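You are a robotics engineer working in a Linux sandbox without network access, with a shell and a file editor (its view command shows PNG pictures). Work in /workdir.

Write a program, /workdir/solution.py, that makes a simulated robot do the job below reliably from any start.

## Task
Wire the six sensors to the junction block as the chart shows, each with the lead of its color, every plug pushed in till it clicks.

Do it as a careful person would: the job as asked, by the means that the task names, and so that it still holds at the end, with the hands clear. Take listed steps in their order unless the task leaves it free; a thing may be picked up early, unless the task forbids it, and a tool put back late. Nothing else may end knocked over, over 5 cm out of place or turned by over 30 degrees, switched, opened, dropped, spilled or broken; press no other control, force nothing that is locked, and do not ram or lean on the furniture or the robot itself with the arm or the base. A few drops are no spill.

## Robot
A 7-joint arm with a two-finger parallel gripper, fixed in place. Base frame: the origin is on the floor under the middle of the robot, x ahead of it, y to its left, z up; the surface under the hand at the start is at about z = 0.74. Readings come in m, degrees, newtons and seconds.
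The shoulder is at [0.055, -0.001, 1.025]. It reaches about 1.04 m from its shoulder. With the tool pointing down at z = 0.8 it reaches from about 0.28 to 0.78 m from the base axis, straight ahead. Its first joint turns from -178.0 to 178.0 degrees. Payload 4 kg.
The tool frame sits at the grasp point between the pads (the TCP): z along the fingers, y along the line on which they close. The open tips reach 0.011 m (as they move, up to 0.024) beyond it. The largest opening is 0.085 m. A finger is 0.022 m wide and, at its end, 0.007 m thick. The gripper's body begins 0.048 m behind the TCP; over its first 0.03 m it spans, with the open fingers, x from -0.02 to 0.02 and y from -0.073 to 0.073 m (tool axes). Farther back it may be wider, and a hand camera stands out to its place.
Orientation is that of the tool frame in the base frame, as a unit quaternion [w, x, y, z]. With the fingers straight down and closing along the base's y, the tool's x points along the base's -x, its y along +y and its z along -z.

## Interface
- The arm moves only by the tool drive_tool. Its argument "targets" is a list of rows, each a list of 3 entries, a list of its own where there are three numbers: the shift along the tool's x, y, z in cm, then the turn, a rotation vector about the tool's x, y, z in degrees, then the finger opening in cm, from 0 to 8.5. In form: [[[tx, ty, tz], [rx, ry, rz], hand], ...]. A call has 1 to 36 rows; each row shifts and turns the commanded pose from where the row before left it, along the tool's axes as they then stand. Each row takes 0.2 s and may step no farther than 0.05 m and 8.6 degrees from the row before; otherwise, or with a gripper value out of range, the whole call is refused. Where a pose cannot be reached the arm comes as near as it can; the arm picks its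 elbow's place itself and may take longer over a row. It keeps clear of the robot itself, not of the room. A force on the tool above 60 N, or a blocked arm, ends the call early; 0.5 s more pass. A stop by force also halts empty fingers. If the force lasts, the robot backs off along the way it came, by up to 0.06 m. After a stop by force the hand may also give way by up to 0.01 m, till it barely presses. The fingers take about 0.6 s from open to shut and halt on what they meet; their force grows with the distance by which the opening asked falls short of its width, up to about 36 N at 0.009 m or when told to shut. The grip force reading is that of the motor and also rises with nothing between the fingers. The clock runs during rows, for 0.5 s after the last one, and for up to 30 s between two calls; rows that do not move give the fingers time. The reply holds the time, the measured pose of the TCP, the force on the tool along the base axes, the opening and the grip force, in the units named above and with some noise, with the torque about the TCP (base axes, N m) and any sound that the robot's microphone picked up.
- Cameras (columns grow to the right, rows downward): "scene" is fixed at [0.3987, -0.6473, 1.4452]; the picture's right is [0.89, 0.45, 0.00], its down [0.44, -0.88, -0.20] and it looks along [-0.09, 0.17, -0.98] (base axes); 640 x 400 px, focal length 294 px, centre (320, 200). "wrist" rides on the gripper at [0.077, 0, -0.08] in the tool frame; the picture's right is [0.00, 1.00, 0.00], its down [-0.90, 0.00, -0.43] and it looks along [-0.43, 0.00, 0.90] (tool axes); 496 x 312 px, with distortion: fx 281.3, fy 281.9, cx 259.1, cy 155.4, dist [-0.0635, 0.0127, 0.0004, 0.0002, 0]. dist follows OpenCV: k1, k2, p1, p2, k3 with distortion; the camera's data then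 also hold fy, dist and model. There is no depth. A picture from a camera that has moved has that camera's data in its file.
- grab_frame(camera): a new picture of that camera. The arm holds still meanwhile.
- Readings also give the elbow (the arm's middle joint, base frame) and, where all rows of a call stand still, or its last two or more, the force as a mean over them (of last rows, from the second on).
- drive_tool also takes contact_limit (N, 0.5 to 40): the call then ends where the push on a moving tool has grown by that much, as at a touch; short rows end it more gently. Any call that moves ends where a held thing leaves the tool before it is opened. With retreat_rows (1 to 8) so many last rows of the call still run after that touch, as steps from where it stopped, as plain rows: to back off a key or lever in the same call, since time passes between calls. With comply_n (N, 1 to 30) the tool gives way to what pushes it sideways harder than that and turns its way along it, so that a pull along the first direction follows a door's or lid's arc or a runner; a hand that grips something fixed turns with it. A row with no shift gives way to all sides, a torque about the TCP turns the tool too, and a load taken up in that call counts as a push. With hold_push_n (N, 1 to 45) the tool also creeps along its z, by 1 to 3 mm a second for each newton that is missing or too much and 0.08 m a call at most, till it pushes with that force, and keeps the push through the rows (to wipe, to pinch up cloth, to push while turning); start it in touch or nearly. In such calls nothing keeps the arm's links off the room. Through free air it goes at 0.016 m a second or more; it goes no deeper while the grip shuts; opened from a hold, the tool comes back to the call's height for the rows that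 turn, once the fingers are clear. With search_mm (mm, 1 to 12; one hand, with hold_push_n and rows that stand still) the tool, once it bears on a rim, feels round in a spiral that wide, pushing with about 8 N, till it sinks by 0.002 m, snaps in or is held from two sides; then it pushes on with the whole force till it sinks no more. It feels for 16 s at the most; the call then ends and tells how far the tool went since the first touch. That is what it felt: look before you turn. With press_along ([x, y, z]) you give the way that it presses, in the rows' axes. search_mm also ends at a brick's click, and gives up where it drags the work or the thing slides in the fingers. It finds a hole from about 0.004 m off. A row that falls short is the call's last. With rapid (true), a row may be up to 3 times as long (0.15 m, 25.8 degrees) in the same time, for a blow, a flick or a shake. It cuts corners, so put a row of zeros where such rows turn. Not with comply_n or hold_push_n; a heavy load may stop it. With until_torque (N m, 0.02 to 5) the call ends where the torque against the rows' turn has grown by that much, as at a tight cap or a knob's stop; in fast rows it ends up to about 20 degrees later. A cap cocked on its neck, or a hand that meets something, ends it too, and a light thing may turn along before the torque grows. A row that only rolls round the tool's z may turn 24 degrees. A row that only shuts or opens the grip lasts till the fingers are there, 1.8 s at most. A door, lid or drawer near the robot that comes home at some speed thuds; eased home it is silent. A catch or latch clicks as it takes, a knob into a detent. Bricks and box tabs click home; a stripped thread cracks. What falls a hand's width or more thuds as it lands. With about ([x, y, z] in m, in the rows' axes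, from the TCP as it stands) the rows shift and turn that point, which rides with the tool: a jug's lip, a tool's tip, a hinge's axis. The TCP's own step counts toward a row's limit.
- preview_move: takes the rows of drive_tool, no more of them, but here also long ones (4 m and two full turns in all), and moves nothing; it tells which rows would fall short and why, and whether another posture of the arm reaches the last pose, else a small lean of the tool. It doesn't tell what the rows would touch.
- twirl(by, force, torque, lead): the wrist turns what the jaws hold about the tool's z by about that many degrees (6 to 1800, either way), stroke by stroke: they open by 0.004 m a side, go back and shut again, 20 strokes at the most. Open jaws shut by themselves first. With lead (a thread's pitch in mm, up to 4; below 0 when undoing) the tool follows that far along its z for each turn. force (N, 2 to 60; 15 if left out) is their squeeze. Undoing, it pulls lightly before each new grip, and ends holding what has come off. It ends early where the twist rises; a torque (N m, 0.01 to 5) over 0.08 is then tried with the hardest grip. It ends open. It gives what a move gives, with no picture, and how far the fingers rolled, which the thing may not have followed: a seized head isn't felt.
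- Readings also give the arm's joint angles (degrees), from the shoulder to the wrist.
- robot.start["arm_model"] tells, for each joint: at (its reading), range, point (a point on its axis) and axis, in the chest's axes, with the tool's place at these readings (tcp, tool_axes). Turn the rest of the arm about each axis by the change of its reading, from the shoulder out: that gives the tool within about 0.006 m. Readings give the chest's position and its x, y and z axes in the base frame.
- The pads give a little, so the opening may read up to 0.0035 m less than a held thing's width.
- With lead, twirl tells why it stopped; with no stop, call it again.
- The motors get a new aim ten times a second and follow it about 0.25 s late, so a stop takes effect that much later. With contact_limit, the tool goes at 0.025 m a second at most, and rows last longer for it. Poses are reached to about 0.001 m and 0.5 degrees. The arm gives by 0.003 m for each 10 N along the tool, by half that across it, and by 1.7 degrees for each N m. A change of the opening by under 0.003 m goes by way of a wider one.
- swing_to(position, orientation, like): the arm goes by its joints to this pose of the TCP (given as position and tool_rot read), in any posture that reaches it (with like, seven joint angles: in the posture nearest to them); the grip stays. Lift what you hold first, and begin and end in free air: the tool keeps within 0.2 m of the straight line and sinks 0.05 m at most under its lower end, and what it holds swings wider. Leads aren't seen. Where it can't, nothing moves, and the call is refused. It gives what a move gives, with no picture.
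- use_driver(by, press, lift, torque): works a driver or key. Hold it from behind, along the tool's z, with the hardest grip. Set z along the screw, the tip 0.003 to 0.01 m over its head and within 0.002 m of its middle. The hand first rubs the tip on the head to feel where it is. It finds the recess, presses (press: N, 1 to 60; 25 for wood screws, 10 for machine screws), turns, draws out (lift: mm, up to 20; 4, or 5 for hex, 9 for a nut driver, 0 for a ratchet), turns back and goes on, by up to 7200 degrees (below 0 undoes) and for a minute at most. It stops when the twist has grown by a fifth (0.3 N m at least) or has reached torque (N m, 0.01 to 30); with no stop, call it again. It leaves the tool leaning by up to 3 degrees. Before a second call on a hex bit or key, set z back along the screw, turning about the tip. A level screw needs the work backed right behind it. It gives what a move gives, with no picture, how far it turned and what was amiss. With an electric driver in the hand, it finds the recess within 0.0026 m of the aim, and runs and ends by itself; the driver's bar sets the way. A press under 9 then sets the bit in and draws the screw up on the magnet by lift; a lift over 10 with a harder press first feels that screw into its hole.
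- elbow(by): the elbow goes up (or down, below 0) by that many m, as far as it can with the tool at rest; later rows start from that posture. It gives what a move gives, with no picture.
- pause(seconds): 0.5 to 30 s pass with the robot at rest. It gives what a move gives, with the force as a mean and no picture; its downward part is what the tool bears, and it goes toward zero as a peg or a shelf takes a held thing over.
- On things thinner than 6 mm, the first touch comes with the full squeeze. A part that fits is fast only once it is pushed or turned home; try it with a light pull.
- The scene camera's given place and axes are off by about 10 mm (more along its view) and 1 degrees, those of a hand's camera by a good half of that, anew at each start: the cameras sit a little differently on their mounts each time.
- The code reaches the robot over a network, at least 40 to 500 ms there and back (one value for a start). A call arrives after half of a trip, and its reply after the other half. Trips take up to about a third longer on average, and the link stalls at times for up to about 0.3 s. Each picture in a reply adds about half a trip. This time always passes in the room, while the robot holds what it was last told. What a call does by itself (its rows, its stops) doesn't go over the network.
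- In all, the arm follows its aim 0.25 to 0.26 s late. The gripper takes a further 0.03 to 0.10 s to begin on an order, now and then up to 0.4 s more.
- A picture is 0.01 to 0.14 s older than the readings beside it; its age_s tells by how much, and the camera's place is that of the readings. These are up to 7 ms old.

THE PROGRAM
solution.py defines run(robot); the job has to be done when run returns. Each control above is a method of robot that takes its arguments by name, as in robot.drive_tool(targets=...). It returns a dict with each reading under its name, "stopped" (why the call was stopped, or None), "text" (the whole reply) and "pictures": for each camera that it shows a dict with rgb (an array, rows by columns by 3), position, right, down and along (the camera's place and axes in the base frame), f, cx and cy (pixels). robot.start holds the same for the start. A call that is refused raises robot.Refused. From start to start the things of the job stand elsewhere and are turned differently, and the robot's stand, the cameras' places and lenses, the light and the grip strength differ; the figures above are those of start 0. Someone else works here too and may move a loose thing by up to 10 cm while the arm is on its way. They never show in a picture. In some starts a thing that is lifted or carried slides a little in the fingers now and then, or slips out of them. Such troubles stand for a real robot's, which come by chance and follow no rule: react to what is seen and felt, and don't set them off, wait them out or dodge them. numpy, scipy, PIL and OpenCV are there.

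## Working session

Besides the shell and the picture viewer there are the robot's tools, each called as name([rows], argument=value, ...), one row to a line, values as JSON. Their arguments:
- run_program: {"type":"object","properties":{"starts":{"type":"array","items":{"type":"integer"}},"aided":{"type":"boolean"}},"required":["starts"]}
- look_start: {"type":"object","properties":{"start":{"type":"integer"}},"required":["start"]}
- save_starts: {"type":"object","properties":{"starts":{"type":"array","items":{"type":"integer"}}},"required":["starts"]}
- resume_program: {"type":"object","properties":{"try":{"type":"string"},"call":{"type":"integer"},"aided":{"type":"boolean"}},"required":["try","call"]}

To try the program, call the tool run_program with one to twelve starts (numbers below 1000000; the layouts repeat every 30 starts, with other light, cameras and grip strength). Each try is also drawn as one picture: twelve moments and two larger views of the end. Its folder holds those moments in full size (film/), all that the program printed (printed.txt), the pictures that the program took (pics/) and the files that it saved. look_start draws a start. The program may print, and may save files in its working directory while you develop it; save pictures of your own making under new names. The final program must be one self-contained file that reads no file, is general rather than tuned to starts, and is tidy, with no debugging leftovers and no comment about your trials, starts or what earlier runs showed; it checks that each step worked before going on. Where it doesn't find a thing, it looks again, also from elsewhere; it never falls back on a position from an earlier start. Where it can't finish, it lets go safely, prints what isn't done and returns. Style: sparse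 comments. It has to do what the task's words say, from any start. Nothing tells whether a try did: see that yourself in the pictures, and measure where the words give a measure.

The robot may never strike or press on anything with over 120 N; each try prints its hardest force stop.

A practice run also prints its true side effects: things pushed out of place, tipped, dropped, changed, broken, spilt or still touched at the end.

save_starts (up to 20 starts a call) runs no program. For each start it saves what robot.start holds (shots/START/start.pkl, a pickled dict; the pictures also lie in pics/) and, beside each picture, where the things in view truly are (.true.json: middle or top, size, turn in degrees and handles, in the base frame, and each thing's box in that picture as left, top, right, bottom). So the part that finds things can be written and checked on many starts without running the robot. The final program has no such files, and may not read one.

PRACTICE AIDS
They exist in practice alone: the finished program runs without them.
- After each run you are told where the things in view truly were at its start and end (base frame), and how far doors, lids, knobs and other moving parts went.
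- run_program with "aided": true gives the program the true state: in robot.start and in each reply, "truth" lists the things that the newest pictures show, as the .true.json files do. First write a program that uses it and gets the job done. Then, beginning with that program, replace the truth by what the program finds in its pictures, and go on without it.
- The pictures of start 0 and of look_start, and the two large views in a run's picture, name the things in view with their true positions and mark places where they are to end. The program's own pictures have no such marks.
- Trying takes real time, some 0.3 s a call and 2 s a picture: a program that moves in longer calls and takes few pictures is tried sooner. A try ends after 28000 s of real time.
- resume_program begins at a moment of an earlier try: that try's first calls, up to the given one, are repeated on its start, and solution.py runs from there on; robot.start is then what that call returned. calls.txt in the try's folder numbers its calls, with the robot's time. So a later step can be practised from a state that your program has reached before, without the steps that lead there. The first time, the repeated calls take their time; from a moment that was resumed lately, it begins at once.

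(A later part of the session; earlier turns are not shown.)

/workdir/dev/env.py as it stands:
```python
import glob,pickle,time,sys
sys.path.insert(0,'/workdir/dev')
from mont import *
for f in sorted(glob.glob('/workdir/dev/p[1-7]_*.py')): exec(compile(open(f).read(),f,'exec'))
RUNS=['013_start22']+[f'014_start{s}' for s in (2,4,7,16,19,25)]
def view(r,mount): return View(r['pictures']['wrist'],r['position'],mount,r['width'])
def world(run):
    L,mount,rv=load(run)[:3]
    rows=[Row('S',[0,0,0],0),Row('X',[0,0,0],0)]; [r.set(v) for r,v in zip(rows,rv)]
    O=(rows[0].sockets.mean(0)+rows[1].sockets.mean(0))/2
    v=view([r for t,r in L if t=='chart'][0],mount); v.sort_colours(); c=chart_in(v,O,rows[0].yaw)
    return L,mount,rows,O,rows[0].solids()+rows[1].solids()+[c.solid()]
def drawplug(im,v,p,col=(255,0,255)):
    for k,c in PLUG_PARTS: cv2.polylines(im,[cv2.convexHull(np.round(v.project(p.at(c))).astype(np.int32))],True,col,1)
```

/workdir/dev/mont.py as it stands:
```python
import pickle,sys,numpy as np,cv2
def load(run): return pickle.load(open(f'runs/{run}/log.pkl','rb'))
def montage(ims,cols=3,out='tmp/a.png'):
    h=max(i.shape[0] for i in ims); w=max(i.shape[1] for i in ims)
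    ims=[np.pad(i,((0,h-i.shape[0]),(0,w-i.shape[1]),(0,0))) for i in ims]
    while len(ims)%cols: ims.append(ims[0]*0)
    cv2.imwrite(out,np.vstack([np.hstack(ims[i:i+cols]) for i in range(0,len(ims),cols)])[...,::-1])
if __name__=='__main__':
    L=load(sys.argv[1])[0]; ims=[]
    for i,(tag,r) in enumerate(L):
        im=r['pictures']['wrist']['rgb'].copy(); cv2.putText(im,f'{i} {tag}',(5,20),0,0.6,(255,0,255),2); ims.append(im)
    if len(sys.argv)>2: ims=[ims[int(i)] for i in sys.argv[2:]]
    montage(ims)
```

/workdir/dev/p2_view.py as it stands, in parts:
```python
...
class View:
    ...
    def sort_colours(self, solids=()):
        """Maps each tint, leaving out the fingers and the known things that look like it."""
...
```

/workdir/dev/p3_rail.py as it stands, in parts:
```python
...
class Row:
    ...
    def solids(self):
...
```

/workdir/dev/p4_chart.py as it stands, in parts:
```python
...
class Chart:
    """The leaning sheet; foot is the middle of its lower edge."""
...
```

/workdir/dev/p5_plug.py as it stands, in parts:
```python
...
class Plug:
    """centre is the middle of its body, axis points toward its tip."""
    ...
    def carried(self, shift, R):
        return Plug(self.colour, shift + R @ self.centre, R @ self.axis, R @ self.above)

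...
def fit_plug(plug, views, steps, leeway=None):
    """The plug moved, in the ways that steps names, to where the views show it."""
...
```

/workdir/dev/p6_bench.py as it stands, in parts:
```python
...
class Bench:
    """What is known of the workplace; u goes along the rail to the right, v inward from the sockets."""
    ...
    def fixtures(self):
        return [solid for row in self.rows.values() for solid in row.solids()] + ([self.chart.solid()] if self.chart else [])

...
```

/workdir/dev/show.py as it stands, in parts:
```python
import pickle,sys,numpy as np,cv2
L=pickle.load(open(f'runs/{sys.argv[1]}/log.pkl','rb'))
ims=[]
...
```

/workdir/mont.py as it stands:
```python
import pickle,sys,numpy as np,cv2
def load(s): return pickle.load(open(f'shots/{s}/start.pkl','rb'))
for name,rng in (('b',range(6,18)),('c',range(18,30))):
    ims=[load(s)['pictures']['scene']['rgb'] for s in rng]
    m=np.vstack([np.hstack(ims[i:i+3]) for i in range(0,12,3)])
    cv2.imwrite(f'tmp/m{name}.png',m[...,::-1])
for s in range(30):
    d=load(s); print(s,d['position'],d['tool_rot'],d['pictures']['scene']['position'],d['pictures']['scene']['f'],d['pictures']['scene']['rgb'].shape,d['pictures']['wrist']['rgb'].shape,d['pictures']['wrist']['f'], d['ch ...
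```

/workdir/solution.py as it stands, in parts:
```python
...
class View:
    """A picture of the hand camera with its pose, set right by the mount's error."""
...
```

```bash
cd /workdir; cat dev/e8.py dev/e9.py dev/e7.py; ls runs/013_start22 runs/016_start0 shots/0 start0 start0/pics
```

```text
import pickle
def run(robot):
    a = Arm(robot); log=[]; mount=np.zeros(6)
    def snap(tag):
        a.drive([],rest=1); r=dict(a.reply,**robot.grab_frame(camera='wrist')); log.append((tag,r))
        return View(r['pictures']['wrist'],r['position'],mount,r['width'])
    def go(p,R):
        b0,b1=bearing(a.position),bearing(p)
        y0,y1=wrap(bearing(a.axes[:,1])+np.pi/2-b0),wrap(bearing(R[:,1])+np.pi/2-b1)
        t0,t1=np.arcsin(a.axes[2,0]),np.arcsin(R[2,0])
        poses=[]
        for s in np.linspace(0,1,9)[1:]:
            b=b0+s*(b1-b0); r=(1-s)*np.hypot(*a.position[:2])+s*np.hypot(*p[:2]); z=(1-s)*a.position[2]+s*p[2]
            poses.append((r*heading(b)+z*UP,tool_axes(b+y0+s*(y1-y0),t0+s*(t1-t0))))
        poses[-1]=(p,R)
        ok=a.follow(poses)
        if not ok or a.miss(p,R)[0]>0.01: print('short',p.round(2),a.miss(p,R),a.reply['stopped'])
    a.move(np.array([*a.position[:2],1.16]))
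    best=(0,None)
    for i,az in enumerate((0,-40,40)):
        p,R=0.46*heading(rad(az))+1.24*UP,tool_axes(rad(az),rad(25))
        if i==0: a.swing(p,R)
        else: go(p,R)
        f=rail_in(snap('over'))
        if f[0]>best[0]: best=f
        if best[0]>0.62: break
    rows=best[1]; print('rail',i,round(best[0],2))
    views=[]
    for k in (0,1):
        row=rows[k]
        go(*pose_to_see(row.centre,row.yaw,rad(25),0.24)); v=snap('top'); views.append(v)
        sc,f=match_tops(v,[(row.kind,0)],row.centre,row.yaw+rad(np.arange(-6,7,1.5)),(0.36,0.18),0.002)
        print(' top',round(sc,2),(f[0].centre-row.centre).round(3)); rows[k]=f[0]
    for k,side in ((1,1),(0,1),(0,-1),(1,-1)):
        row=rows[k]; pt=row.sockets.mean(0)
        go(*pose_to_see(pt,bearing(pt)+side*rad(152),rad(-15),0.2)); views.append(snap('front'))
    m=survey(views,rows); print('mount',None if m is None else m.round(4),[r.values.round(4).tolist() for r in rows])
    if m is not None: mount=m
    O=(rows[0].sockets.mean(0)+rows[1].sockets.mean(0))/2; u=unit(rows[1].centre-rows[0].centre); d=np.cross(UP,u); yaw=bearing(d)
    def W(uu,v,z): return np.r_[(O+uu*u+v*d)[:2],0.74+z]
    go(*pose_to_see(W(0,0,0),yaw,rad(25),0.45)); snap('mid')
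    go(*pose_to_see(W(0,0.2,0.13),yaw,rad(60),0.45)); snap('chart')
    plugs={}
    for uu,v in ((-0.4,0.15),(-0.4,-0.05),(0,0.05),(0.4,-0.05),(0.4,0.15)):
        pt=W(uu,v,0); go(*pose_to_see(pt,bearing(pt),rad(35 if np.hypot(*pt[:2])>0.8 else 25),0.42)); snap('side')
        for t in log[-1][1]['truth']:
            if t['name'].endswith('plug'): plugs[t['name']]=t
    for name,t in sorted(plugs.items(),key=lambda x:bearing(x[1]['centre'])):
        pt=np.array(t['centre']); l=np.array([u,d])@(pt-O)
        if abs(l[0])<0.36 and l[1]>0.08: continue
        p,R=pose_to_see(pt,bearing(pt),rad(35 if np.hypot(*pt[:2])>0.8 else 25),0.2)
        go(p+0.17*UP,R); a.move(p,R); snap('close')
        if name[0] in 'wyr':
            a.grip(0.026)
            R=tool_axes(rad(t['yaw']+90),rad(30 if np.hypot(*pt[:2])>0.78 else 10)); a.move(pt+0.09*UP-0.0185*R[:,2],R); snap('pre')
            a.opening=0.085
        a.shift((1.08-a.position[2])*UP)
    pickle.dump((log,mount,[r.values for r in rows]),open('log.pkl','wb'))

import pickle
def run(robot):
    a = Arm(robot)
    log=[]
    yaw=rad(-45); d=heading(yaw); u=np.cross(d,UP); M=np.array([u,d,UP])
    O=np.array([0.3146,-0.357,0.78])-0.13*u; R=tool_axes(yaw)
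    def W(uu,v,z): return np.r_[(O+uu*u+v*d)[:2],0.74+z]
    def L(p): return (M@(np.array(p)-W(0,0,0)))
    def snap(tag,name,c='scene'):
        r=dict(a.reply,**robot.grab_frame(camera=c)); log.append((tag,r))
        T=[t for t in r['truth'] if t['name']==name+' plug']
        print(tag,name,[(L(t['centre']).round(3).tolist(),round(t['yaw']+135),t['tilt']) for t in T],a.reply['stopped'] or '')
        return T
    def pick(t,tilt=0):
        py=rad(t['yaw']+90); B=np.array([*t['centre'][:2],0.7475])-0.0035*heading(py); Rg=tool_axes(py,tilt)
        tcp=B-0.0185*Rg[:,2]+0.004*np.sin(tilt)*UP
        a.opening=0.026; a.move(tcp+0.15*UP,Rg); a.move(tcp+0.02*UP,Rg); a.settle(tcp,Rg,0.001); 
        tip=Rg.T@(B+0.033*heading(py)-a.position)
        a.grip(0); a.shift(0.06*UP); return tip
    def insert(S,tip,tilt):
        Rg=tool_axes(yaw,tilt); T=S-Rg@tip
        a.follow([(T-0.02*d+0.05*UP,Rg),(T-0.015*d,Rg)],step=0.02)
        a.settle(T-0.004*d,Rg); snap('hand','-','wrist')
        a.drive([],rest=3,hold_push_n=20,search_mm=6,press_along=(a.axes.T@d).tolist()); print('  ',a.reply.get('heard'),a.reply.get('stops so far'))
        a.drive([],rest=2); a.grip(0.024); a.shift(0.12*UP)
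    a.move(np.array([*a.position[:2],1.1]))
    a.swing(W(0.3,-0.05,0.3),R)
    for name,side,s1,s2,H,k,tilt in (('yellow',1,0.09,-0.25,0.48,0,0),('blue',-1,-0.13,0.21,0.48,0,15),('orange',1,0.05,-0.17,0.38,1,15),('red',-1,-0.09,0.25,0.38,1,20)):
        T=sorted(snap('start',name),key=lambda t:side*L(t['centre'])[0]); tilt=rad(tilt)
        tip=pick(T[k],tilt); Rg=tool_axes(yaw,tilt); Rh=tool_axes(yaw,tilt+rad(20))
        p=L(a.position); a.move(W(p[0],p[1]-0.06,H),Rh,step=0.025,rest=3); snap('up',name)
        a.move(W(side*0.40,-0.06 if H>0.45 else -0.12,H),Rh,step=0.02,rest=3); snap('over',name)
        a.move(W(side*0.37,-0.06,0.36),Rh,step=0.02); snap('down',name)
        a.follow([(W(s1+side*0.12,-0.08,0.22),Rg),(W(s1,-0.06,0.11),Rg)],step=0.02); snap('laid',name)
        insert(W(s1,0,0.04),tip,tilt)
        T=sorted(snap('first',name),key=lambda t:t['centre'][2])
        tip=pick(T[0]); snap('hand','-','wrist')
        p=L(a.position)
        a.follow([(W(p[0],-0.1,0.18),a.axes),(W(s1,-0.1,0.22),R),(W(s2,-0.065,0.12),R)],step=0.02)
        insert(W(s2,0,0.04),tip,0); snap('second',name)
        a.move(W(0,-0.1,0.3),R)
    a.move(W(0,-0.1,0.4),tool_axes(yaw,rad(20)))
    snap('9','blue','wrist')
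    pickle.dump((log,),open('log.pkl','wb'))
import pickle
def run(robot):
    a = Arm(robot)
    log=[]
    yaw=rad(-45); d=heading(yaw); u=np.cross(d,UP); M=np.array([u,d,UP])
    X2=np.array([0.3146,-0.357,0.780])-0.04*u
    O=X2-0.09*u; R=tool_axes(yaw)
    def W(uu,v,z): return np.r_[(O+uu*u+v*d)[:2],0.74+z]
    def L(p): return (M@(np.array(p)-W(0,0,0)))
    def snap(tag,name,c='scene'):
        r=robot.grab_frame(camera=c); log.append((tag,c,a.reply,r))
        T=[t for t in r['truth'] if t['name']==name+' plug']
        print(tag,[(L(t['centre']).round(3).tolist(),t['yaw']+135,t['tilt']) for t in T],'F',(M@a.force).round(1))
        return T
    def pick(t,tilt=0):
        py=rad(t['yaw']+90); B=np.array([*t['centre'][:2],0.7475])-0.0035*heading(py); Rg=tool_axes(py,tilt)
        tcp=B-0.0185*Rg[:,2]+0.011*np.sin(tilt)*UP
        a.opening=0.026; a.move(tcp+0.12*UP,Rg); a.move(tcp+0.02*UP,Rg); a.settle(tcp,Rg,0.001); 
        tip=Rg.T@(B+0.033*heading(py)-a.position)
        a.grip(0); a.shift(0.06*UP); return tip
    def insert(S,tip,tilt,off,search):
        Rg=tool_axes(yaw,tilt); T=S-Rg@tip
        def say(t):
            r=a.reply
            print('  ',t,r['time_s'],(M@(a.position-T)*1000).round(1),'F',(M@a.force).round(1),{k:v for k,v in r.items() if k not in robot.start and k not in('mean force','truth') and 'joints' not in k and 'stopped in' not in k} or '',(r['stopped'] or '')[:60])
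        a.follow([(T-0.02*d+0.05*UP,Rg),(T-0.015*d,Rg)],step=0.02)
        a.settle(T-0.004*d+np.array(off)@M/1000,Rg); say('ready')
        if search:
            a.drive([],rest=3,hold_push_n=20,search_mm=6,press_along=(a.axes.T@d).tolist()); say('search')
        else:
            a.shift(0.03*d,step=0.003,contact_limit=20); say('push')
        a.drive([],rest=2); say('rest')
        a.shift(-0.02*d,step=0.002,contact_limit=-(a.force@d)+5); say('pull')
        a.drive([],rest=2); say('rest')
        a.grip(0.024); a.shift(0.08*UP)
    a.move(np.array([*a.position[:2],1.1]))
    a.swing(W(0.3,-0.05,0.3),R)
    T=sorted(snap('0','yellow'),key=lambda t:L(t['centre'])[0])
    tip=pick(T[0])
    a.follow([(W(0.33,-0.08,0.12),R),(W(0.09,-0.07,0.12),R)],step=0.02)
    insert(W(0.09,0,0.04),tip,0,(0,0,0),True)
    T=sorted(snap('1','yellow'),key=lambda t:t['centre'][2])
    tip=pick(T[0])
    a.follow([(W(0.25,-0.08,0.2),R),(W(0.09,-0.08,0.28),R)],step=0.02); snap('2','yellow')
    a.follow([(W(-0.1,-0.08,0.2),R)],step=0.02); snap('3','yellow')
    a.follow([(W(-0.25,-0.07,0.12),R)],step=0.02); snap('4','yellow')
    insert(W(-0.25,0,0.04),tip,0,(0,0,0),True)
    T=snap('5','yellow'); snap('5','yellow','wrist')
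    T=sorted(snap('0','blue'),key=lambda t:L(t['centre'])[0])
    tip=pick(T[0],rad(15)); Rg=tool_axes(yaw,rad(15))
    a.follow([(W(-0.36,-0.1,0.12),Rg),(W(-0.13,-0.08,0.12),Rg)],step=0.02)
    insert(W(-0.13,0,0.04),tip,rad(15),(0,0,0),True)
    T=sorted(snap('6','blue'),key=lambda t:t['centre'][2])
    tip=pick(T[0])
    a.follow([(W(-0.3,-0.1,0.15),R),(W(-0.1,-0.1,0.2),R)],step=0.02); snap('7','blue')
    a.follow([(W(0.21,-0.07,0.12),R)],step=0.02); snap('8','blue')
    insert(W(0.21,0,0.04),tip,0,(1,0,1),True)
    a.move(W(0,-0.1,0.4),tool_axes(yaw,rad(20)))
    snap('9','blue'); snap('9','blue','wrist')
    pickle.dump(log,open('log.pkl','wb'))
runs/013_start22:
calls.txt
film.png
log.pkl
printed.txt
solution.py

runs/016_start0:
calls.txt
film.png
log.pkl
printed.txt
solution.py

shots/0:
pics
start.pkl

start0:
pics

start0/pics:
000_scene.json
000_scene.png
000_wrist.json
000_wrist.png
```

View /workdir/tmp/a.png

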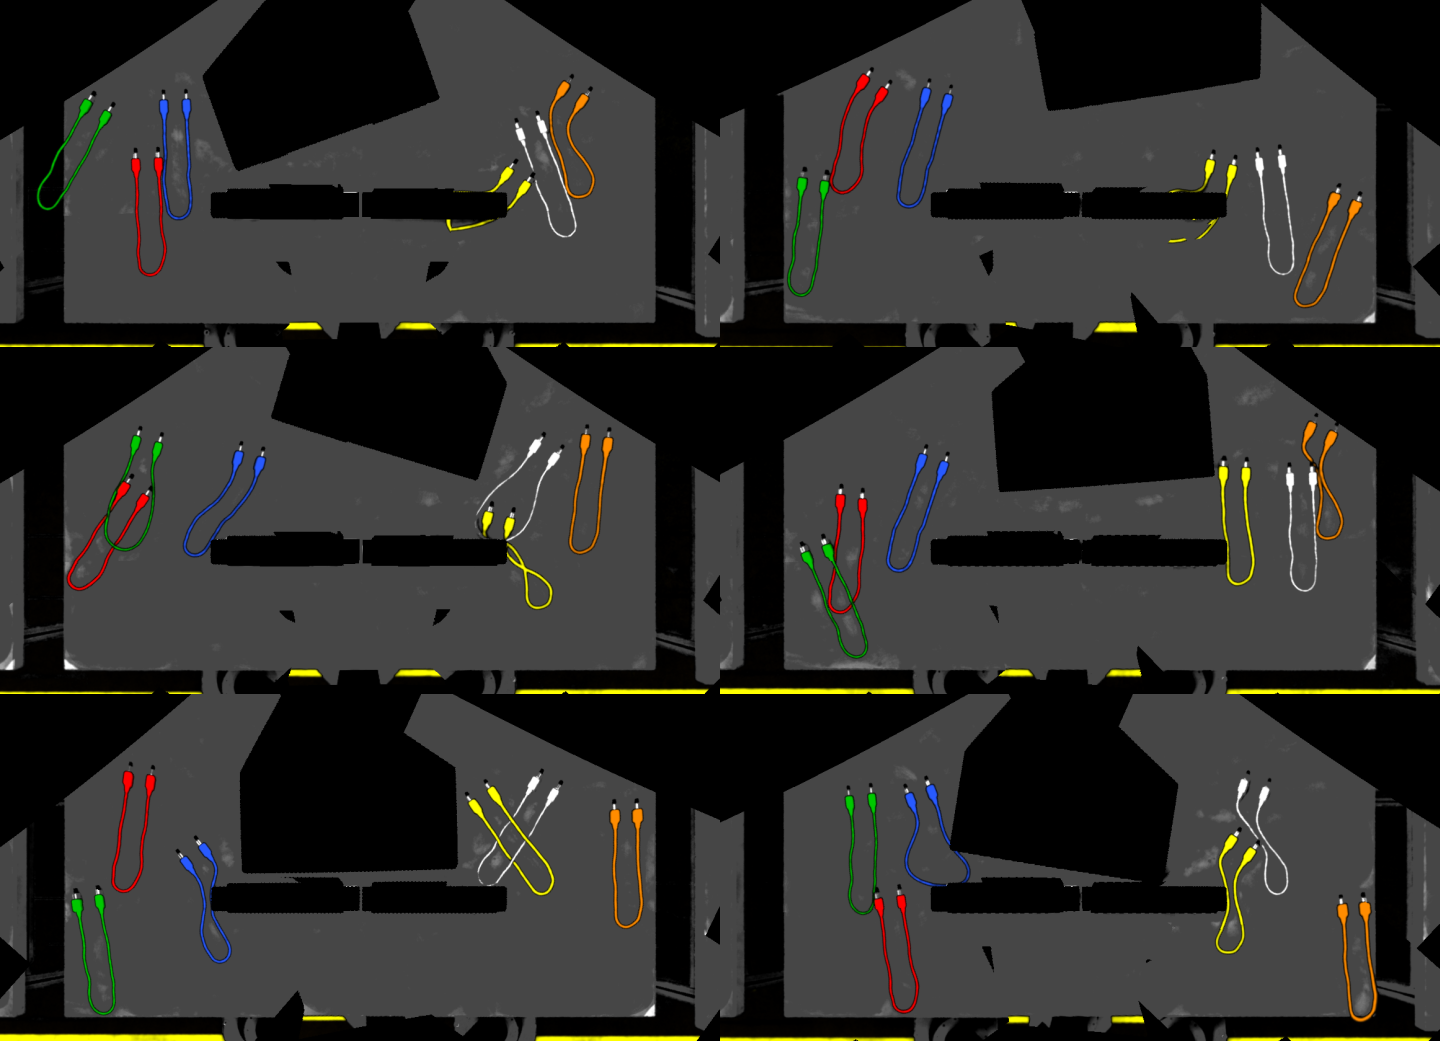

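View /workdir/start0/pics/000_scene.png

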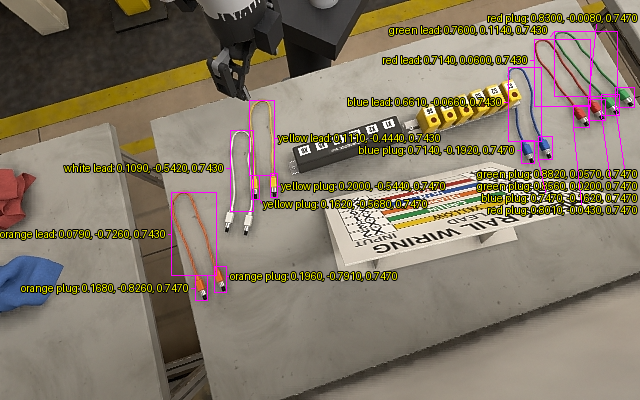

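```bash
cd /workdir; cat runs/016_start0/printed.txt | cut -c1-250 | head -60; tail -5 runs/016_start0/calls.txt | cut -c1-300; cat runs/011_start0/printed.txt | cut -c1-260 | head -30; python3 - <<'E'
import pickle
L=pickle.load(open('runs/016_start0/log.pkl','rb'))[0]
print([t for t,r in L]); r=L[5][1]; print({k:v for k,v in r.items() if k not in('pictures','truth')})
s=pickle.load(open('shots/0/start.pkl','rb')); print(s['arm_model']['range'])
E
```

```text
start yellow [([0.343, 0.051, 0.007], -13, 90), ([0.387, 0.041, 0.007], -13, 90)] 
up yellow [([0.343, -0.002, 0.463], 0, 110), ([0.385, 0.073, 0.034], 191, 23)] 
over yellow [([0.4, -0.051, 0.464], 0, 110), ([0.347, -0.218, 0.043], 174, 15)] 
down yellow [([0.371, -0.049, 0.346], 0, 110), ([0.453, -0.06, 0.013], 188, 72)] 
laid yellow [([0.092, -0.055, 0.089], 0, 90), ([0.434, -0.058, 0.011], 295, 90)] 
hand - [] 
   snap None
first yellow [([0.09, -0.018, 0.041], 0, 88), ([0.428, -0.056, 0.01], 296, 84)] 
hand - [] 
hand - [] 
   None None
second yellow [([0.089, -0.019, 0.041], 0, 88), ([-0.249, -0.023, 0.041], 2, 88)] 
start blue [([-0.314, 0.168, 0.007], -3, 90), ([-0.269, 0.166, 0.007], -3, 90)] 
up blue [([-0.304, 0.03, 0.03], 167, 2)] 
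over blue [([-0.413, -0.14, 0.03], 164, 10)] 
down blue [([-0.427, -0.118, 0.03], 105, 4)] 
laid blue [([-0.408, -0.111, 0.008], 72, 90), ([-0.131, -0.05, 0.09], 0, 90)] 
hand - [] 
   snap None
first blue [([-0.395, -0.092, 0.008], 65, 90), ([-0.13, -0.019, 0.041], 1, 88)] 
hand - [] 
hand - [] 
   snap None
second blue [([0.21, -0.019, 0.041], 0, 88), ([-0.13, -0.019, 0.041], 1, 88)] 
start orange [([0.516, 0.224, 0.007], 7, 90), ([0.565, 0.228, 0.007], 7, 90)] 
up orange [([0.516, 0.224, 0.007], 7, 90), ([0.565, 0.228, 0.007], 7, 90)] 
over orange [([0.516, 0.224, 0.007], 7, 90), ([0.565, 0.228, 0.007], 7, 90)] 
down orange [([0.516, 0.224, 0.007], 7, 90), ([0.565, 0.228, 0.007], 7, 90)] 
laid orange [([0.516, 0.224, 0.007], 7, 90), ([0.565, 0.228, 0.007], 7, 90)] 
hand - [] 
   None None
first orange [([0.516, 0.224, 0.007], 7, 90), ([0.565, 0.228, 0.007], 7, 90)] 
hand - [] 
hand - [] 
   None None
second orange [([0.516, 0.224, 0.007], 7, 90), ([0.565, 0.228, 0.007], 7, 90)] 
start red [([-0.481, 0.119, 0.007], 3, 90), ([-0.437, 0.131, 0.008], 2, 90)] 
up red [([-0.445, 0.062, 0.017], 225, 60)] 
over red [([-0.403, -0.056, 0.016], 224, 65)] 
down red [([-0.392, -0.073, 0.013], 226, 71)] 
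laid red [([-0.089, -0.051, 0.091], 0, 91), ([-0.316, -0.085, 0.008], -29, 89)] 
hand - [] 
   snap None
first red [([-0.09, -0.019, 0.041], 0, 89), ([-0.292, -0.087, 0.007], 48, 90)] 
hand - [] 
hand - [] 
   snap None
second red [([-0.089, -0.019, 0.04], 2, 90), ([0.249, -0.019, 0.041], 264, 88)] 
9 blue [([0.21, -0.019, 0.041], 0, 89), ([-0.13, -0.019, 0.041], 1, 89)] 
188 307.4 s drive_tool
189 307.5 s grab_frame
190 309.7 s drive_tool
191 311.1 s drive_tool
192 311.2 s grab_frame
0 [([0.343, 0.051, 0.007], -13.0, 90), ([0.387, 0.041, 0.007], -13.0, 90)] F [ 0.5 -0.5  0.2]
   ready 23.6 [ 0.1 -3.6 -0.1] F [-0.4  0.8 -0.6]  
   search 27.1 [ 0.6 11.   1.6] F [ 0.7 -7.3  1.9] {'the tool went since the first touch': [0.0057, -0.0056, 0.001], 'heard': 'snap'} stopped in row 3: it sank and bears again, or is held from t
   rest 28.0 [ 0.6 11.   1.6] F [-0.2 -0.7 -0.1]  
   pull 29.3 [ 0.6 11.   1.7] F [ 0.2 -0.2 -0.5]  stopped in row 4: the force on the tool changed by as much a
   rest 30.3 [ 0.6 11.   1.7] F [ 0.1 -0.2  0.4]  
1 [([0.089, -0.019, 0.041], 0.0, 87), ([0.299, -0.002, 0.007], -34.0, 90)] F [0.1 0.2 1.1]
2 [([0.089, -0.019, 0.041], 0.0, 87), ([0.299, -0.002, 0.007], -34.0, 90)] F [ 0.4 -0.2 -0.5]
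3 [([0.089, -0.019, 0.041], 0.0, 87), ([0.299, -0.002, 0.007], -34.0, 90)] F [-0.3  0.1 -0.1]
4 [([0.089, -0.019, 0.041], 0.0, 87), ([0.299, -0.002, 0.007], -34.0, 90)] F [-0.8  1.1 -0.3]
   ready 55.5 [-0.1 -4.   0. ] F [-0.1  0.1 -0.8] {'stops so far': '4, the hardest at 82 N'} 
   search 73.7 [-5.7 13.  -3.2] F [-0.3 -7.5  1. ] {'the tool went since the first touch': [0.0037, 0.0037, -0.0032], 'stops so far': '4, the hardest at 82 N'} 
   rest 74.7 [-5.7 13.  -3.2] F [ 2.8 -8.1 -0.2] {'stops so far': '4, the hardest at 82 N'} 
   pull 77.4 [-8.  -2.2  0.8] F [ 0.8 -0.   0.5] {'stops so far': '4, the hardest at 82 N'} 
   rest 78.4 [-7.7 -1.8  0.7] F [-0.2 -0.1 -0.2] {'stops so far': '4, the hardest at 82 N'} 
5 [([0.089, -0.019, 0.041], 0.0, 87), ([0.299, -0.002, 0.007], -34.0, 90)] F [-0.5 -0.2 -0.7]
5 [([0.089, -0.019, 0.041], 0.0, 87), ([0.299, -0.002, 0.007], -34.0, 90)] F [-0.5 -0.2 -0.7]
0 [([-0.314, 0.168, 0.007], -3.0, 90), ([-0.269, 0.166, 0.007], -3.0, 90)] F [-0.5 -0.2 -0.7]
   ready 99.7 [ 0.9 -3.4  0.1] F [-0.1 -0.8 -0.4] {'stops so far': '4, the hardest at 82 N'} 
   search 103.4 [ 0.4 11.6  1.6] F [-0.6 -7.3  1.5] {'the tool went since the first touch': [0.0052, -0.0051, 0.0013], 'heard': 'snap', 'stops so far': '4, the hardest at 82 N'} stopped in row 3: it sank and bears again, or is held from t
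   rest 104.4 [ 0.4 11.6  1.6] F [-0.5 -0.9 -0.2] {'stops so far': '4, the hardest at 82 N'} 
   pull 105.7 [ 0.4 11.6  1.6] F [-0.2  0.1 -0.1] {'stops so far': '4, the hardest at 82 N'} stopped in row 4: the force on the tool changed by as much a
   rest 106.7 [ 0.4 11.6  1.6] F [0.2 0.4 0.1] {'stops so far': '4, the hardest at 82 N'} 
6 [([-0.13, -0.019, 0.041], 0.0, 87), ([-0.316, -0.015, 0.008], 54.0, 90)] F [ 0.4  0.9 -1. ]
7 [([-0.13, -0.019, 0.041], 0.0, 88), ([-0.099, -0.097, 0.183], 0.0, 90)] F [ 0.6 -0.4  0.5]
8 [([-0.128, -0.019, 0.041], 3.0, 88), ([0.211, -0.065, 0.101], 0.0, 90)] F [-1.1  0.4  0.1]
   ready 128.5 [ 1.  -4.1  0.6] F [-0.5 -0.6  1. ] {'stops so far': '4, the hardest at 82 N'} 
   search 132.5 [ 0.  11.7  1.7] F [-0.5 -7.6  0.8] {'the tool went since the first touch': [0.0051, -0.0049, 0.0012], 'heard': 'snap', 'stops so far': '4, the hardest at 82 N'} stopped in row 3: it sank and bears again, or is held from t
   rest 133.4 [ 0.  11.7  1.7] F [-0.2 -0.7 -0.1] {'stops so far': '4, the hardest at 82 N'} 
   pull 134.9 [ 0.  11.7  1.7] F [ 0.4 -0.3  0.6] {'stops so far': '4, the hardest at 82 N'} stopped in row 4: the force on the tool changed by as much a
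['start', 'up', 'over', 'down', 'laid', 'hand', 'first', 'hand', 'hand', 'second', 'start', 'up', 'over', 'down', 'laid', 'hand', 'first', 'hand', 'hand', 'second', 'start', 'up', 'over', 'down', 'laid', 'hand', 'first', 'hand', 'hand', 'second', 'start', 'up', 'over', 'down', 'laid', 'hand', 'first', 'hand', 'hand', 'second', '9']
{'stopped': None, 'text': 'taken', 'time_s': 31.7, 'position': [0.316, -0.3021, 0.7984], 'tool_rot': [-0.002, 0.925, -0.381, 0.0], 'contact_force': [-0.5, -0.1, -0.3], 'torque': [-0.01, -0.02, 0.01], 'width': 0.0147, 'gripper_force': 36.3, 'joint angles': [-54.1, 33.8, -5.7, 114.8, 5.7, 31.8, -0.3], 'elbow': [0.1932, -0.1903, 1.3772], "joints allow a turn about the tool's z of": [240.0, -230.0], 'chest position': [-0.0001, -0.0001, 1.0247], 'chest axes': [[1.0, 0.0, 0.0], [0.0, 1.0, 0.0], [0.0, 0.0, 1.0]], 'taken': ''}
[[-175.0, 175.0], [-126.0, 126.0], [-175.0, 175.0], [2.0, 145.0], [-175.0, 175.0], [-117.0, 117.0], [-175.0, 175.0]]
```

run_program(starts=[0])

```text
start 0: the simulator could not run this start; take another
```

```bash
cd /workdir; ls -lt runs | head -4; ls -la runs/$(ls -t runs | head -1) | head
```

```text
total 116
drwxr-xr-x 2 agent agent 4096 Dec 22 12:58 015_start0
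drwxr-xr-x 2 agent agent 4096 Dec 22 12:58 016_start0
drwxr-xr-x 2 agent agent 4096 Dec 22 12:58 013_start22
total 28836
drwxr-xr-x  2 agent agent     4096 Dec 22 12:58 .
drwxr-xr-x 31 agent agent     4096 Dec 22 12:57 ..
-rw-r--r--  1 agent agent     4212 Jan  1  1970 calls.txt
-rw-r--r--  1 agent agent  1794572 Jan  1  1970 film.png
-rw-r--r--  1 agent agent 27692581 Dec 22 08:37 log.pkl
-rw-r--r--  1 agent agent     2420 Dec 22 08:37 printed.txt
-rw-r--r--  1 agent agent    13923 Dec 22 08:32 solution.py
```

run_program(starts=[2])

```text
start 2: the program ran to its end; ended at 3247 s after 1363 calls; force stops 0; side effects: none; picture: runs/018_start2/film.png
truly, at the start (base frame, m): yellow lead middle [0.484, -0.331, 0.785]; yellow plug middle [0.582, -0.364, 0.747], turned -104.0 degrees; yellow plug middle [0.571, -0.408, 0.748], turned -104.0 degrees; green lead middle [0.414, 0.453, 0.743]; green plug middle [0.548, 0.457, 0.747], turned -98.0 degrees; green plug middle [0.542, 0.412, 0.747], turned -98.0 degrees; orange lead middle [0.384, -0.585, 0.743]; orange plug middle [0.515, -0.612, 0.747], turned -111.0 degrees; orange plug middle [0.499, -0.654, 0.747], turned -111.0 degrees; blue lead middle [0.59, 0.225, 0.743]; blue plug middle [0.724, 0.211, 0.747], turned -106.0 degrees; blue plug middle [0.712, 0.167, 0.747], turned -106.0 degrees; red lead middle [0.616, 0.361, 0.743]; red plug middle [0.75, 0.333, 0.747], turned -124.0 degrees; red plug middle [0.725, 0.296, 0.747], turned -124.0 degrees; white lead middle [0.457, -0.5, 0.743]
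truly, at the end (base frame, m): yellow lead middle [0.287, -0.186, 0.683]; yellow plug middle [0.456, -0.19, 0.78], turned -90.0 degrees; green lead middle [0.414, 0.453, 0.743]; green plug middle [0.548, 0.457, 0.747], turned -98.0 degrees; green plug middle [0.542, 0.412, 0.747], turned -98.0 degrees; orange lead middle [0.343, -0.034, 0.772]; orange plug middle [0.456, -0.15, 0.78], turned -90.0 degrees; orange plug middle [0.456, 0.07, 0.78], turned 125.0 degrees; blue lead middle [0.36, 0.24, 0.745]; blue plug middle [0.531, 0.205, 0.747], turned 99.0 degrees; blue plug middle [0.375, 0.413, 0.749], turned 154.0 degrees; red lead middle [0.616, 0.361, 0.743]; red plug middle [0.75, 0.333, 0.747], turned -124.0 degrees; red plug middle [0.725, 0.296, 0.747], turned -124.0 degrees; white lead middle [0.443, -0.367, 0.748]; white plug middle [0.491, -0.501, 0.747], turned -123.0 degrees
ug does not sit well in the fingers', '216:setdown', '250:travel:the arm did not get there', '350:refit_held:the plug does not sit well in the fingers', '372:setdown', '407:travel:the arm did not get there', '510:refit_held:the plug does not sit well in the fingers', '533:setdown', '706:refit_held:the plug does not sit well in the fingers', '731:setdown', '812:refit_held:the plug does not sit well in the fingers', '833:setdown', '854:search orange', '1016:carry:the lead caught or slipped', '1020:carry:the lead caught or slipped', '1068:travel:the arm did not get there', '1158:refit_held:the plug does not sit well in the fingers', '1180:setdown', '1279:refit_held:the plug does not sit well in the fingers', '1302:setdown', '1336:travel:the arm did not get there', '1405:carry:the lead caught or slipped', '1409:carry:the lead caught or slipped', '1459:travel:the arm did not get there', '1493:travel:the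 arm did not get there', '1524:travel:the arm did not get there', '1555:travel:the arm did not get there', '1590:travel:the arm did not get there', '1623:travel:the arm did not get there', '1654:travel:the arm did not get there', '1773:push False []', '1818:sight:the plug is not where it was', '1852:sight:the plug is not where it was', '1888:sight:the plug is not where it was', '1950:carry:the lead caught or slipped', '2043:refit_held:the plug does not sit well in the fingers', '2066:setdown', '2103:travel:the arm did not get there', '2135:travel:the arm did not get there', '2166:travel:the arm did not get there', '2256:refit_held:the plug does not sit well in the fingers', '2278:setdown', '2370:refit_held:the plug does not sit well in the fingers', '2392:setdown', '2429:travel:the arm did not get there', '2515:refit_held:the plug does not sit well in the fingers', '2537:setdown', '2575:travel:the arm did not get there', '2610:sight:the plug is not where it was', '2650:travel:the arm did not get there', '2682:travel:the arm did not get there', '2771:refit_held:the plug does not sit well in the fingers', '2793:setdown', '2829:travel:the arm did not get there', '2861:travel:the arm did not get there', '2893:travel:the arm did not get there', '2979:refit_held:the plug does not sit well in the fingers', '3001:setdown', '3037:travel:the arm did not get there', '3069:travel:the arm did not get there', '3102:sight:the plug is not where it was', '3138:travel:the arm did not get there', '3169:sight:the plug is not where it was', '3204:sight:the plug is not where it was']
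```

```bash
cd /workdir; ls -la runs/018_start2; grep -v '   view' runs/018_start2/log.txt | grep -v ' scan ' | cut -c1-330 | head -50; head -c 100 runs/018_start2/printed.txt
```

```text
total 21192
drwxr-xr-x  4 agent agent     4096 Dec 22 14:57 .
drwxr-xr-x 32 agent agent     4096 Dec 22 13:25 ..
-rw-r--r--  1 agent agent    32541 Jan  1  1970 calls.txt
drwxr-xr-x  2 agent agent     4096 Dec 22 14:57 film
-rw-r--r--  1 agent agent  1557534 Jan  1  1970 film.png
-rw-r--r--  1 agent agent 19914367 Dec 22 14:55 log.pkl
-rw-r--r--  1 agent agent    68746 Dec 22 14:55 log.txt
drwxr-xr-x  2 agent agent    28672 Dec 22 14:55 pics
-rw-r--r--  1 agent agent     2601 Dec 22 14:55 printed.txt
-rw-r--r--  1 agent agent    77418 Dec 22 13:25 solution.py
  91.4 prepared {'yellow': (0, 1), 'green': (1, 2), 'orange': (2, 0), 'blue': (3, 4), 'red': (4, 5), 'white': (5, 3)} [-0.0059  0.0015 -0.0021  0.0133  0.0068  0.0064]
 114.5 WIRE blue[-0.312, 0.243, 0.007] y-15 p0 b0.91 n0.60 flip1 tilt0 roll0 op0.026 cost0.0 direct []
 129.3  sight blue[-0.312, 0.243, 0.007] y-16 p0 b0.90 n0.84
 129.3  take blue[-0.312, 0.243, 0.007] y-16 p0 b0.90 n0.84 flip1 tilt0 roll0 op0.026 cost0.0 direct
 137.3  took 0.0147 c[-0.2, 0.0, 18.8] pitch-0.0 yaw0.0 off [0.4 0.2 0. ]
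 137.3  land [-0.4, -0.08, 0.0]
 195.3 !! TROUBLE in refit_held the plug does not sit well in the fingers | None | w 0.0147 [-0.129, -0.062, 0.128] 
 216.9  set down [-0.3, -0.12, 0.0]
 238.4 WIRE green[-0.558, 0.067, 0.007] y-9 p0 b0.87 n0.73 flip1 tilt0 roll0 op0.026 cost0.0 direct []
 249.7      drive {} stop=None heard=None F=[-0.4, 0.0, -0.3] w=0.0254 j=[175.4, -64.5, 94.8, 69.6, 66.8, 92.2, -77.8] 
 250.6      drive {} stop=None heard=None F=[0.8, 0.3, 0.7] w=0.0254 j=[175.3, -63.6, 94.3, 68.1, 65.9, 93.1, -77.2] 
 250.6 !! TROUBLE in travel the arm did not get there | None | w 0.0254 [-0.373, 0.109, 0.207] low a turn about the tool's z of: [90.0, -250.0]
chest position: [0.0, 0.0001, 1.0247]
chest axes: [[1.0, 0.0, 0.0], [0.0, 1.0, 0.0], [0.0, 0.0, 1.0]]
 270.5 WIRE white[0.361, 0.105, 0.007] y6 p0 b0.89 n0.69 flip1 tilt0 roll0 op0.026 cost0.0 direct []
 290.2  sight white[0.361, 0.105, 0.007] y7 p0 b0.91 n0.89
 290.2  take white[0.361, 0.105, 0.007] y7 p0 b0.91 n0.89 flip1 tilt0 roll0 op0.026 cost0.0 direct
 299.7  took 0.0152 c[-0.7, -0.0, 18.1] pitch-0.0 yaw0.0 off [ 0.8 -0.1 -0.5]
 299.7  land [0.4, -0.08, 0.0]
 350.2 !! TROUBLE in refit_held the plug does not sit well in the fingers | None | w 0.0148 [0.169, -0.067, 0.13] 
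 372.6  set down [0.36, -0.1, 0.0]
 395.8 WIRE red[-0.4, 0.244, 0.007] y-33 p0 b0.90 n0.65 flip1 tilt10 roll0 op0.026 cost0.3 direct []
 406.4      drive {} stop=None heard=None F=[0.0, -0.2, -0.2] w=0.0256 j=[175.5, -69.9, 90.4, 63.0, 82.3, 99.0, -92.6] 
 407.3      drive {} stop=None heard=None F=[-0.3, 0.6, -0.3] w=0.0256 j=[175.3, -69.3, 89.9, 62.0, 81.6, 99.6, -92.0] 
 407.3 !! TROUBLE in travel the arm did not get there | None | w 0.0256 [-0.317, 0.179, 0.193] low a turn about the tool's z of: [80.0, -260.0]
chest position: [0.0, 0.0001, 1.0247]
chest axes: [[1.0, 0.0, 0.0], [0.0, 1.0, 0.0], [0.0, 0.0, 1.0]]
 428.5 WIRE yellow[0.306, 0.091, 0.007] y-14 p0 b0.95 n0.73 flip1 tilt0 roll0 op0.026 cost0.0 direct []
 449.0  sight yellow[0.306, 0.091, 0.007] y-14 p0 b0.96 n0.85
 449.0  take yellow[0.306, 0.091, 0.007] y-14 p0 b0.96 n0.85 flip1 tilt0 roll0 op0.026 cost0.0 direct
 457.2  took 0.0152 c[-0.1, -0.0, 18.8] pitch0.1 yaw-0.0 off [ 0.1 -0.4  0.5]
 457.2  land [0.42, -0.04, 0.0]
 510.7 !! TROUBLE in refit_held the plug does not sit well in the fingers | None | w 0.015 [0.089, -0.067, 0.13] 
 533.3  set down [-0.1, -0.12, 0.0]
 556.4 WIRE orange[0.522, 0.057, 0.007] y-22 p0 b0.90 n0.69 flip1 tilt20 roll0 op0.026 cost0.7 direct []
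 567.3  sight orange[0.522, 0.057, 0.007] y-23 p0 b0.95 n0.84
 567.3  take orange[0.522, 0.057, 0.007] y-23 p0 b0.95 n0.84 flip1 tilt20 roll0 op0.026 cost0.7 direct
 576.9  took 0.0149 c[-0.6, 0.0, 21.5] pitch20.0 yaw-0.0 off [-0.3  0.3  0.1]
 576.9  land [0.34, -0.1, 0.0]
 631.1  refit c[-0.1, 0.5, 21.3] pitch22.2 yaw-0.2 0.0149
 642.2      drive {'hold_push_n': 20, 'search_mm': 6} stop=stopped in row 3: it sank and bears again, or is held from two sides; the commanded pose is now the measured one heard=snap F=[-7.47, -0.41, 0.4] w=0.0149 j= [0.0086, 0.0, 0.0013]
 645.3      drive {'contact_limit': np.float64(5.419908053387818)} stop=stopped in row 6: the force on the tool changed by as much as was asked; the commanded pose now lies on the row's line, as far along as the tool got heard=None F=[0.1, -0.2, 0.4] w=0.0149 j= 
 645.3  pushed True ['snap'] off [0.2 1.9 1. ]
 655.5 WIRE orange[0.413, -0.116, 0.007] y-81 p0 b0.94 n0.67 flip1 tilt0 roll0 op0.026 cost0.0 direct ['X']
 664.6  sight orange[0.412, -0.116, 0.007] y-83 p0 b0.95 n0.86
 664.6  take orange[0.412, -0.116, 0.007] y-83 p0 b0.95 n0.86 flip1 tilt0 roll0 op0.026 cost0.0 direct
 673.8  took 0.0151 c[0.5, 0.0, 19.3] pitch0.1 yaw0.0 off [ 0.7  0.4 -0.3]
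 706.6 !! TROUBLE in refit_held the plug does not sit well in the fingers | None | w 0.0147 [-0.17, -0.065, 0.129] 
 731.0  set down [-0.18, 0.18, 0.0]
 752.9 WIRE orange[-0.16, 0.164, 0.007] y33 p0 b0.90 n0.65 flip1 tilt0 roll0 op0.026 cost0.0 direct ['X']
Not wired: the yellow, green, blue, red, white lead
cpu 342 views 339 3243.7  ['195:refit_held:the p
```

```bash
cd /workdir; ls -l --time-style=full-iso runs/014_*/solution.py runs/014_*/log.pkl runs/005_*/printed.txt runs/005_start0/solution.py| awk '{print $7,$9}'; python3 - <<'E'
import pickle,numpy as np
for run in ('014_start2','014_start16'):
    L=pickle.load(open(f'runs/{run}/log.pkl','rb'))[0]
    for t,r in L[:22]: print(t,r['time_s'],r['joint angles'],np.round(r['elbow'],2))
E
cat > dev/lg.py <<'E'
from env import *
def loadlog(run):
    G=pickle.load(open(f'runs/{run}/log.pkl','rb'))
    rows=[Row('S',[0,0,0],0),Row('X',[0,0,0],0)]; [r.set(v) for r,v in zip(rows,G['rows'])]
    G['bench']=Bench(rows,Chart(*G['chart'])); return G
def getview(G,i,solids=None):
    tag,t,d,held,seated=G['views'][i][:5]; v=View.__new__(View); v.__dict__.update(d); v.rgb=cv2.imdecode(d['rgb'],1)
    B=G['bench']; B.seated={}
    for c,k in seated:
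        row=B.rows[k]; B.seated[c,k]=Plug(c,row.sockets[G['wiring'][c][k=='X']]-SEATED*row.inward,row.inward)
    v.sort_colours(B.solids() if solids is None else solids)
    h=None
    if held: h=Plug.__new__(Plug); h.__dict__.update(held)
    return v,h
if __name__=='__main__':
    G=pickle.load(open(f'runs/{sys.argv[1]}/log.pkl','rb')); ims=[]
    idx=[i for i,x in enumerate(G['views']) if sys.argv[2] in x[0]][:12] if not sys.argv[2].isdigit() else map(int,sys.argv[2:])
    for i in idx:
        im=cv2.imdecode(G['views'][i][2]['rgb'],1); cv2.putText(im,'%d %s'%(i,G['views'][i][0][:14]),(5,16),0,0.5,(255,0,255),2); ims.append(im)
    montage(ims,min(3,len(ims)))
E
cat > dev/t9.py <<'E'
from lg import *
G=loadlog(sys.argv[1]); ims=[]
for i,x in enumerate(G['views']):
    if 'refit' in x[0] and len(ims)<12:
        v,h=getview(G,i,G['bench'].fixtures()); e=h.carried(v.tcp,v.tool)
        steps = dict(along=0.002, aside=0.001, above=0.001, yaw=0.03, pitch=0.08)
        leeway = dict(along=0.004, aside=0.001, above=0.0015, yaw=0.02, pitch=0.08)
        p=fit_plug(e,[v],steps,leeway); print(i,p.colour,round(p.body,2),round(p.nose,2),round(p.fit,2),((p.centre-e.centre)@v.tool*1000).round(1),np.degrees(np.arcsin((p.axis@v.tool)[2]-h.axis[2])).round(1))
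        im=v.rgb.copy(); drawplug(im,v,p); m=(v.clear['black']<0.5); im2=v.rgb.copy(); im2[m]=im2[m]//2+np.array([0,0,100],np.uint8)
        ims.append(cv2.resize(np.hstack([im[90:260,205:315],im2[90:260,205:315]]),None,fx=1.7,fy=1.7))
montage(ims,4)
E
python3 dev/t9.py 018_start2
```

```text
07:45:14.994225365 runs/005_start0/printed.txt
07:45:07.242316421 runs/005_start0/solution.py
07:44:58.014330020 runs/005_start1/printed.txt
07:45:16.445365213 runs/005_start11/printed.txt
07:45:31.549018396 runs/005_start15/printed.txt
07:44:59.072835367 runs/005_start19/printed.txt
07:45:15.857972073 runs/005_start21/printed.txt
07:45:16.493240907 runs/005_start22/printed.txt
07:45:00.711407649 runs/005_start25/printed.txt
07:45:00.546468121 runs/005_start26/printed.txt
07:45:33.113074375 runs/005_start28/printed.txt
07:45:31.630533974 runs/005_start4/printed.txt
07:45:32.024596076 runs/005_start8/printed.txt
08:29:22.074480323 runs/014_start16/log.pkl
08:22:03.682355951 runs/014_start16/solution.py
08:29:34.527617509 runs/014_start19/log.pkl
08:21:50.999186999 runs/014_start19/solution.py
08:28:41.571615276 runs/014_start2/log.pkl
08:21:51.435704591 runs/014_start2/solution.py
08:29:47.657217861 runs/014_start25/log.pkl
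08:21:51.491513381 runs/014_start25/solution.py
08:28:57.067615929 runs/014_start4/log.pkl
08:21:51.449069871 runs/014_start4/solution.py
08:29:09.609762858 runs/014_start7/log.pkl
08:22:03.472551471 runs/014_start7/solution.py
over 10.4 [-0.4, -4.8, 0.1, 80.8, -0.4, 79.1, 0.4] [ 0.02 -0.01  1.44]
top 15.2 [3.2, 2.3, -10.4, 132.0, 16.6, 22.1, -27.2] [ 0.07 -0.01  1.45]
top 19.5 [-67.0, 16.0, -24.7, 116.6, -20.3, 32.0, 60.1] [ 0.1  -0.11  1.43]
front 26.5 [-49.5, 28.9, -33.7, 108.1, 38.2, 40.7, 117.5] [ 0.18 -0.16  1.39]
front 30.2 [-18.5, 25.1, -44.1, 118.3, 45.3, 40.7, 102.6] [ 0.23 -0.06  1.41]
front 41.1 [17.3, 18.7, 22.4, 120.5, -30.6, 33.8, -117.7] [0.19 0.03 1.42]
front 46.3 [-14.4, 27.1, 32.3, 108.7, -37.3, 42.5, -110.2] [ 0.24 -0.05  1.4 ]
mid 55.8 [4.8, -14.7, 23.8, 116.9, -2.4, 53.1, 20.4] [-0.04 -0.02  1.43]
chart 59.5 [20.1, -33.9, 39.2, 143.8, -10.0, 6.6, 34.8] [-0.16 -0.09  1.38]
side 64.9 [37.0, 16.0, 10.6, 92.0, -2.8, 46.9, -0.6] [0.15 0.07 1.43]
side 68.6 [45.3, -5.8, 2.5, 116.7, 4.6, 44.4, -10.0] [ 0.03 -0.04  1.45]
side 73.9 [22.6, -7.9, 31.3, 117.1, 7.0, 44.5, -5.1] [ 0.01 -0.02  1.44]
side 79.2 [-16.6, 17.9, 53.6, 96.6, -27.6, 50.7, 29.8] [ 0.19 -0.05  1.43]
side 82.8 [-13.8, 24.4, 43.3, 95.1, -38.9, 36.8, 35.9] [ 0.23 -0.05  1.41]
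close 88.3 [-45.3, 49.0, 21.7, 88.5, -66.7, 19.1, 61.9] [ 0.28 -0.23  1.3 ]
close 100.1 [37.7, 45.9, 23.0, 86.8, -34.7, 27.9, 25.2] [0.3  0.18 1.32]
pre 105.7 [56.1, 68.6, 60.7, 53.1, -31.5, 61.9, -52.9] [0.29 0.32 1.17]
close 115.2 [58.3, 37.3, 24.4, 106.4, -44.0, 18.4, 35.4] [0.2  0.22 1.36]
over 10.7 [2.3, -4.8, 2.4, 80.6, 0.0, 79.4, -0.1] [ 0.03 -0.01  1.44]
top 16.6 [32.3, 17.0, -20.3, 115.0, 41.3, 40.1, -80.8] [0.17 0.06 1.43]
top 20.6 [-45.5, 2.9, -37.1, 132.0, -5.9, 20.9, 14.2] [ 0.07 -0.02  1.45]
front 27.4 [-39.6, 28.2, -53.2, 118.7, 50.5, 43.6, 100.1] [ 0.2  -0.13  1.4 ]
front 30.7 [0.1, 37.9, -57.0, 107.0, 56.4, 53.5, 95.0] [ 0.31 -0.01  1.36]
front 41.0 [33.6, 24.7, 11.4, 109.1, -21.7, 35.9, -131.4] [0.21 0.09 1.41]
front 44.5 [1.7, 18.3, 20.9, 120.7, -29.3, 33.8, -117.7] [ 0.19 -0.    1.42]
mid 51.8 [28.2, -12.4, 0.9, 116.2, 14.0, 54.5, -33.2] [-0.02 -0.05  1.44]
chart 55.1 [-9.8, -27.2, -35.1, 141.6, 59.0, 12.8, -83.1] [-0.14  0.03  1.4 ]
side 59.6 [11.3, 28.5, -48.3, 93.1, 46.0, 39.0, -40.8] [0.25 0.03 1.4 ]
side 62.8 [14.0, 23.4, -59.3, 94.0, 34.9, 52.8, -33.3] [0.22 0.03 1.41]
side 68.4 [-16.0, -5.6, -25.9, 115.7, -3.4, 44.2, 1.9] [0.02 0.   1.44]
side 73.2 [-37.9, -5.5, 5.4, 116.6, -4.4, 44.2, 10.3] [0.02 0.02 1.44]
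side 76.5 [-32.3, 16.7, -3.9, 91.2, 0.0, 47.4, 3.0] [ 0.16 -0.07  1.43]
close 81.5 [-40.5, 46.0, -3.6, 92.9, -3.1, 5.9, 7.9] [ 0.29 -0.2   1.32]
close 88.4 [-26.1, 43.3, -2.1, 88.7, 0.7, 23.2, 1.7] [ 0.32 -0.13  1.33]
pre 92.3 [-23.0, 57.8, 2.3, 48.6, -1.3, 63.8, -6.1] [ 0.39 -0.14  1.25]
close 104.6 [37.5, 55.2, -1.7, 71.0, 10.1, 19.1, -11.2] [0.34 0.2  1.27]
pre 109.5 [46.8, 81.2, 30.8, 2.9, -7.3, 76.3, -51.2] [0.35 0.3  1.09]
close 117.6 [62.7, 48.5, 12.9, 77.9, -15.4, 30.0, 6.6] [0.21 0.28 1.3 ]
19 blue 0.41 0.82 0.55 [-0.7  0.6 -0.4] 0.9
33 white 0.0 0.86 -0.13 [-0.3  0.5 -0.1] -4.1
47 yellow 0.43 0.84 0.54 [-0.4  0.1  0.8] 0.2
55 orange 0.59 0.79 0.8 [ 0.4  0.3 -0.1] 2.5
60 orange 0.31 0.9 0.47 [-4.9  0.  -1.4] -1.3
69 orange 0.43 0.85 0.54 [-0.6 -0.   0.1] 1.0
83 orange 0.47 0.86 0.62 [-1.5 -0.2 -0.8] 1.0
100 yellow 0.42 0.85 0.59 [-0.7  0.1  0.2] -0.2
108 white 0.11 0.83 -0.17 [-0.7  0.4 -0.1] -3.8
163 yellow 0.48 0.85 0.63 [-0.8  0.3 -0. ] -0.1
164 yellow 0.52 0.93 0.81 [0.6 0.4 0.1] -1.5
197 white 0.01 0.86 -0.17 [-0.   0.6 -0. ] -5.0
```

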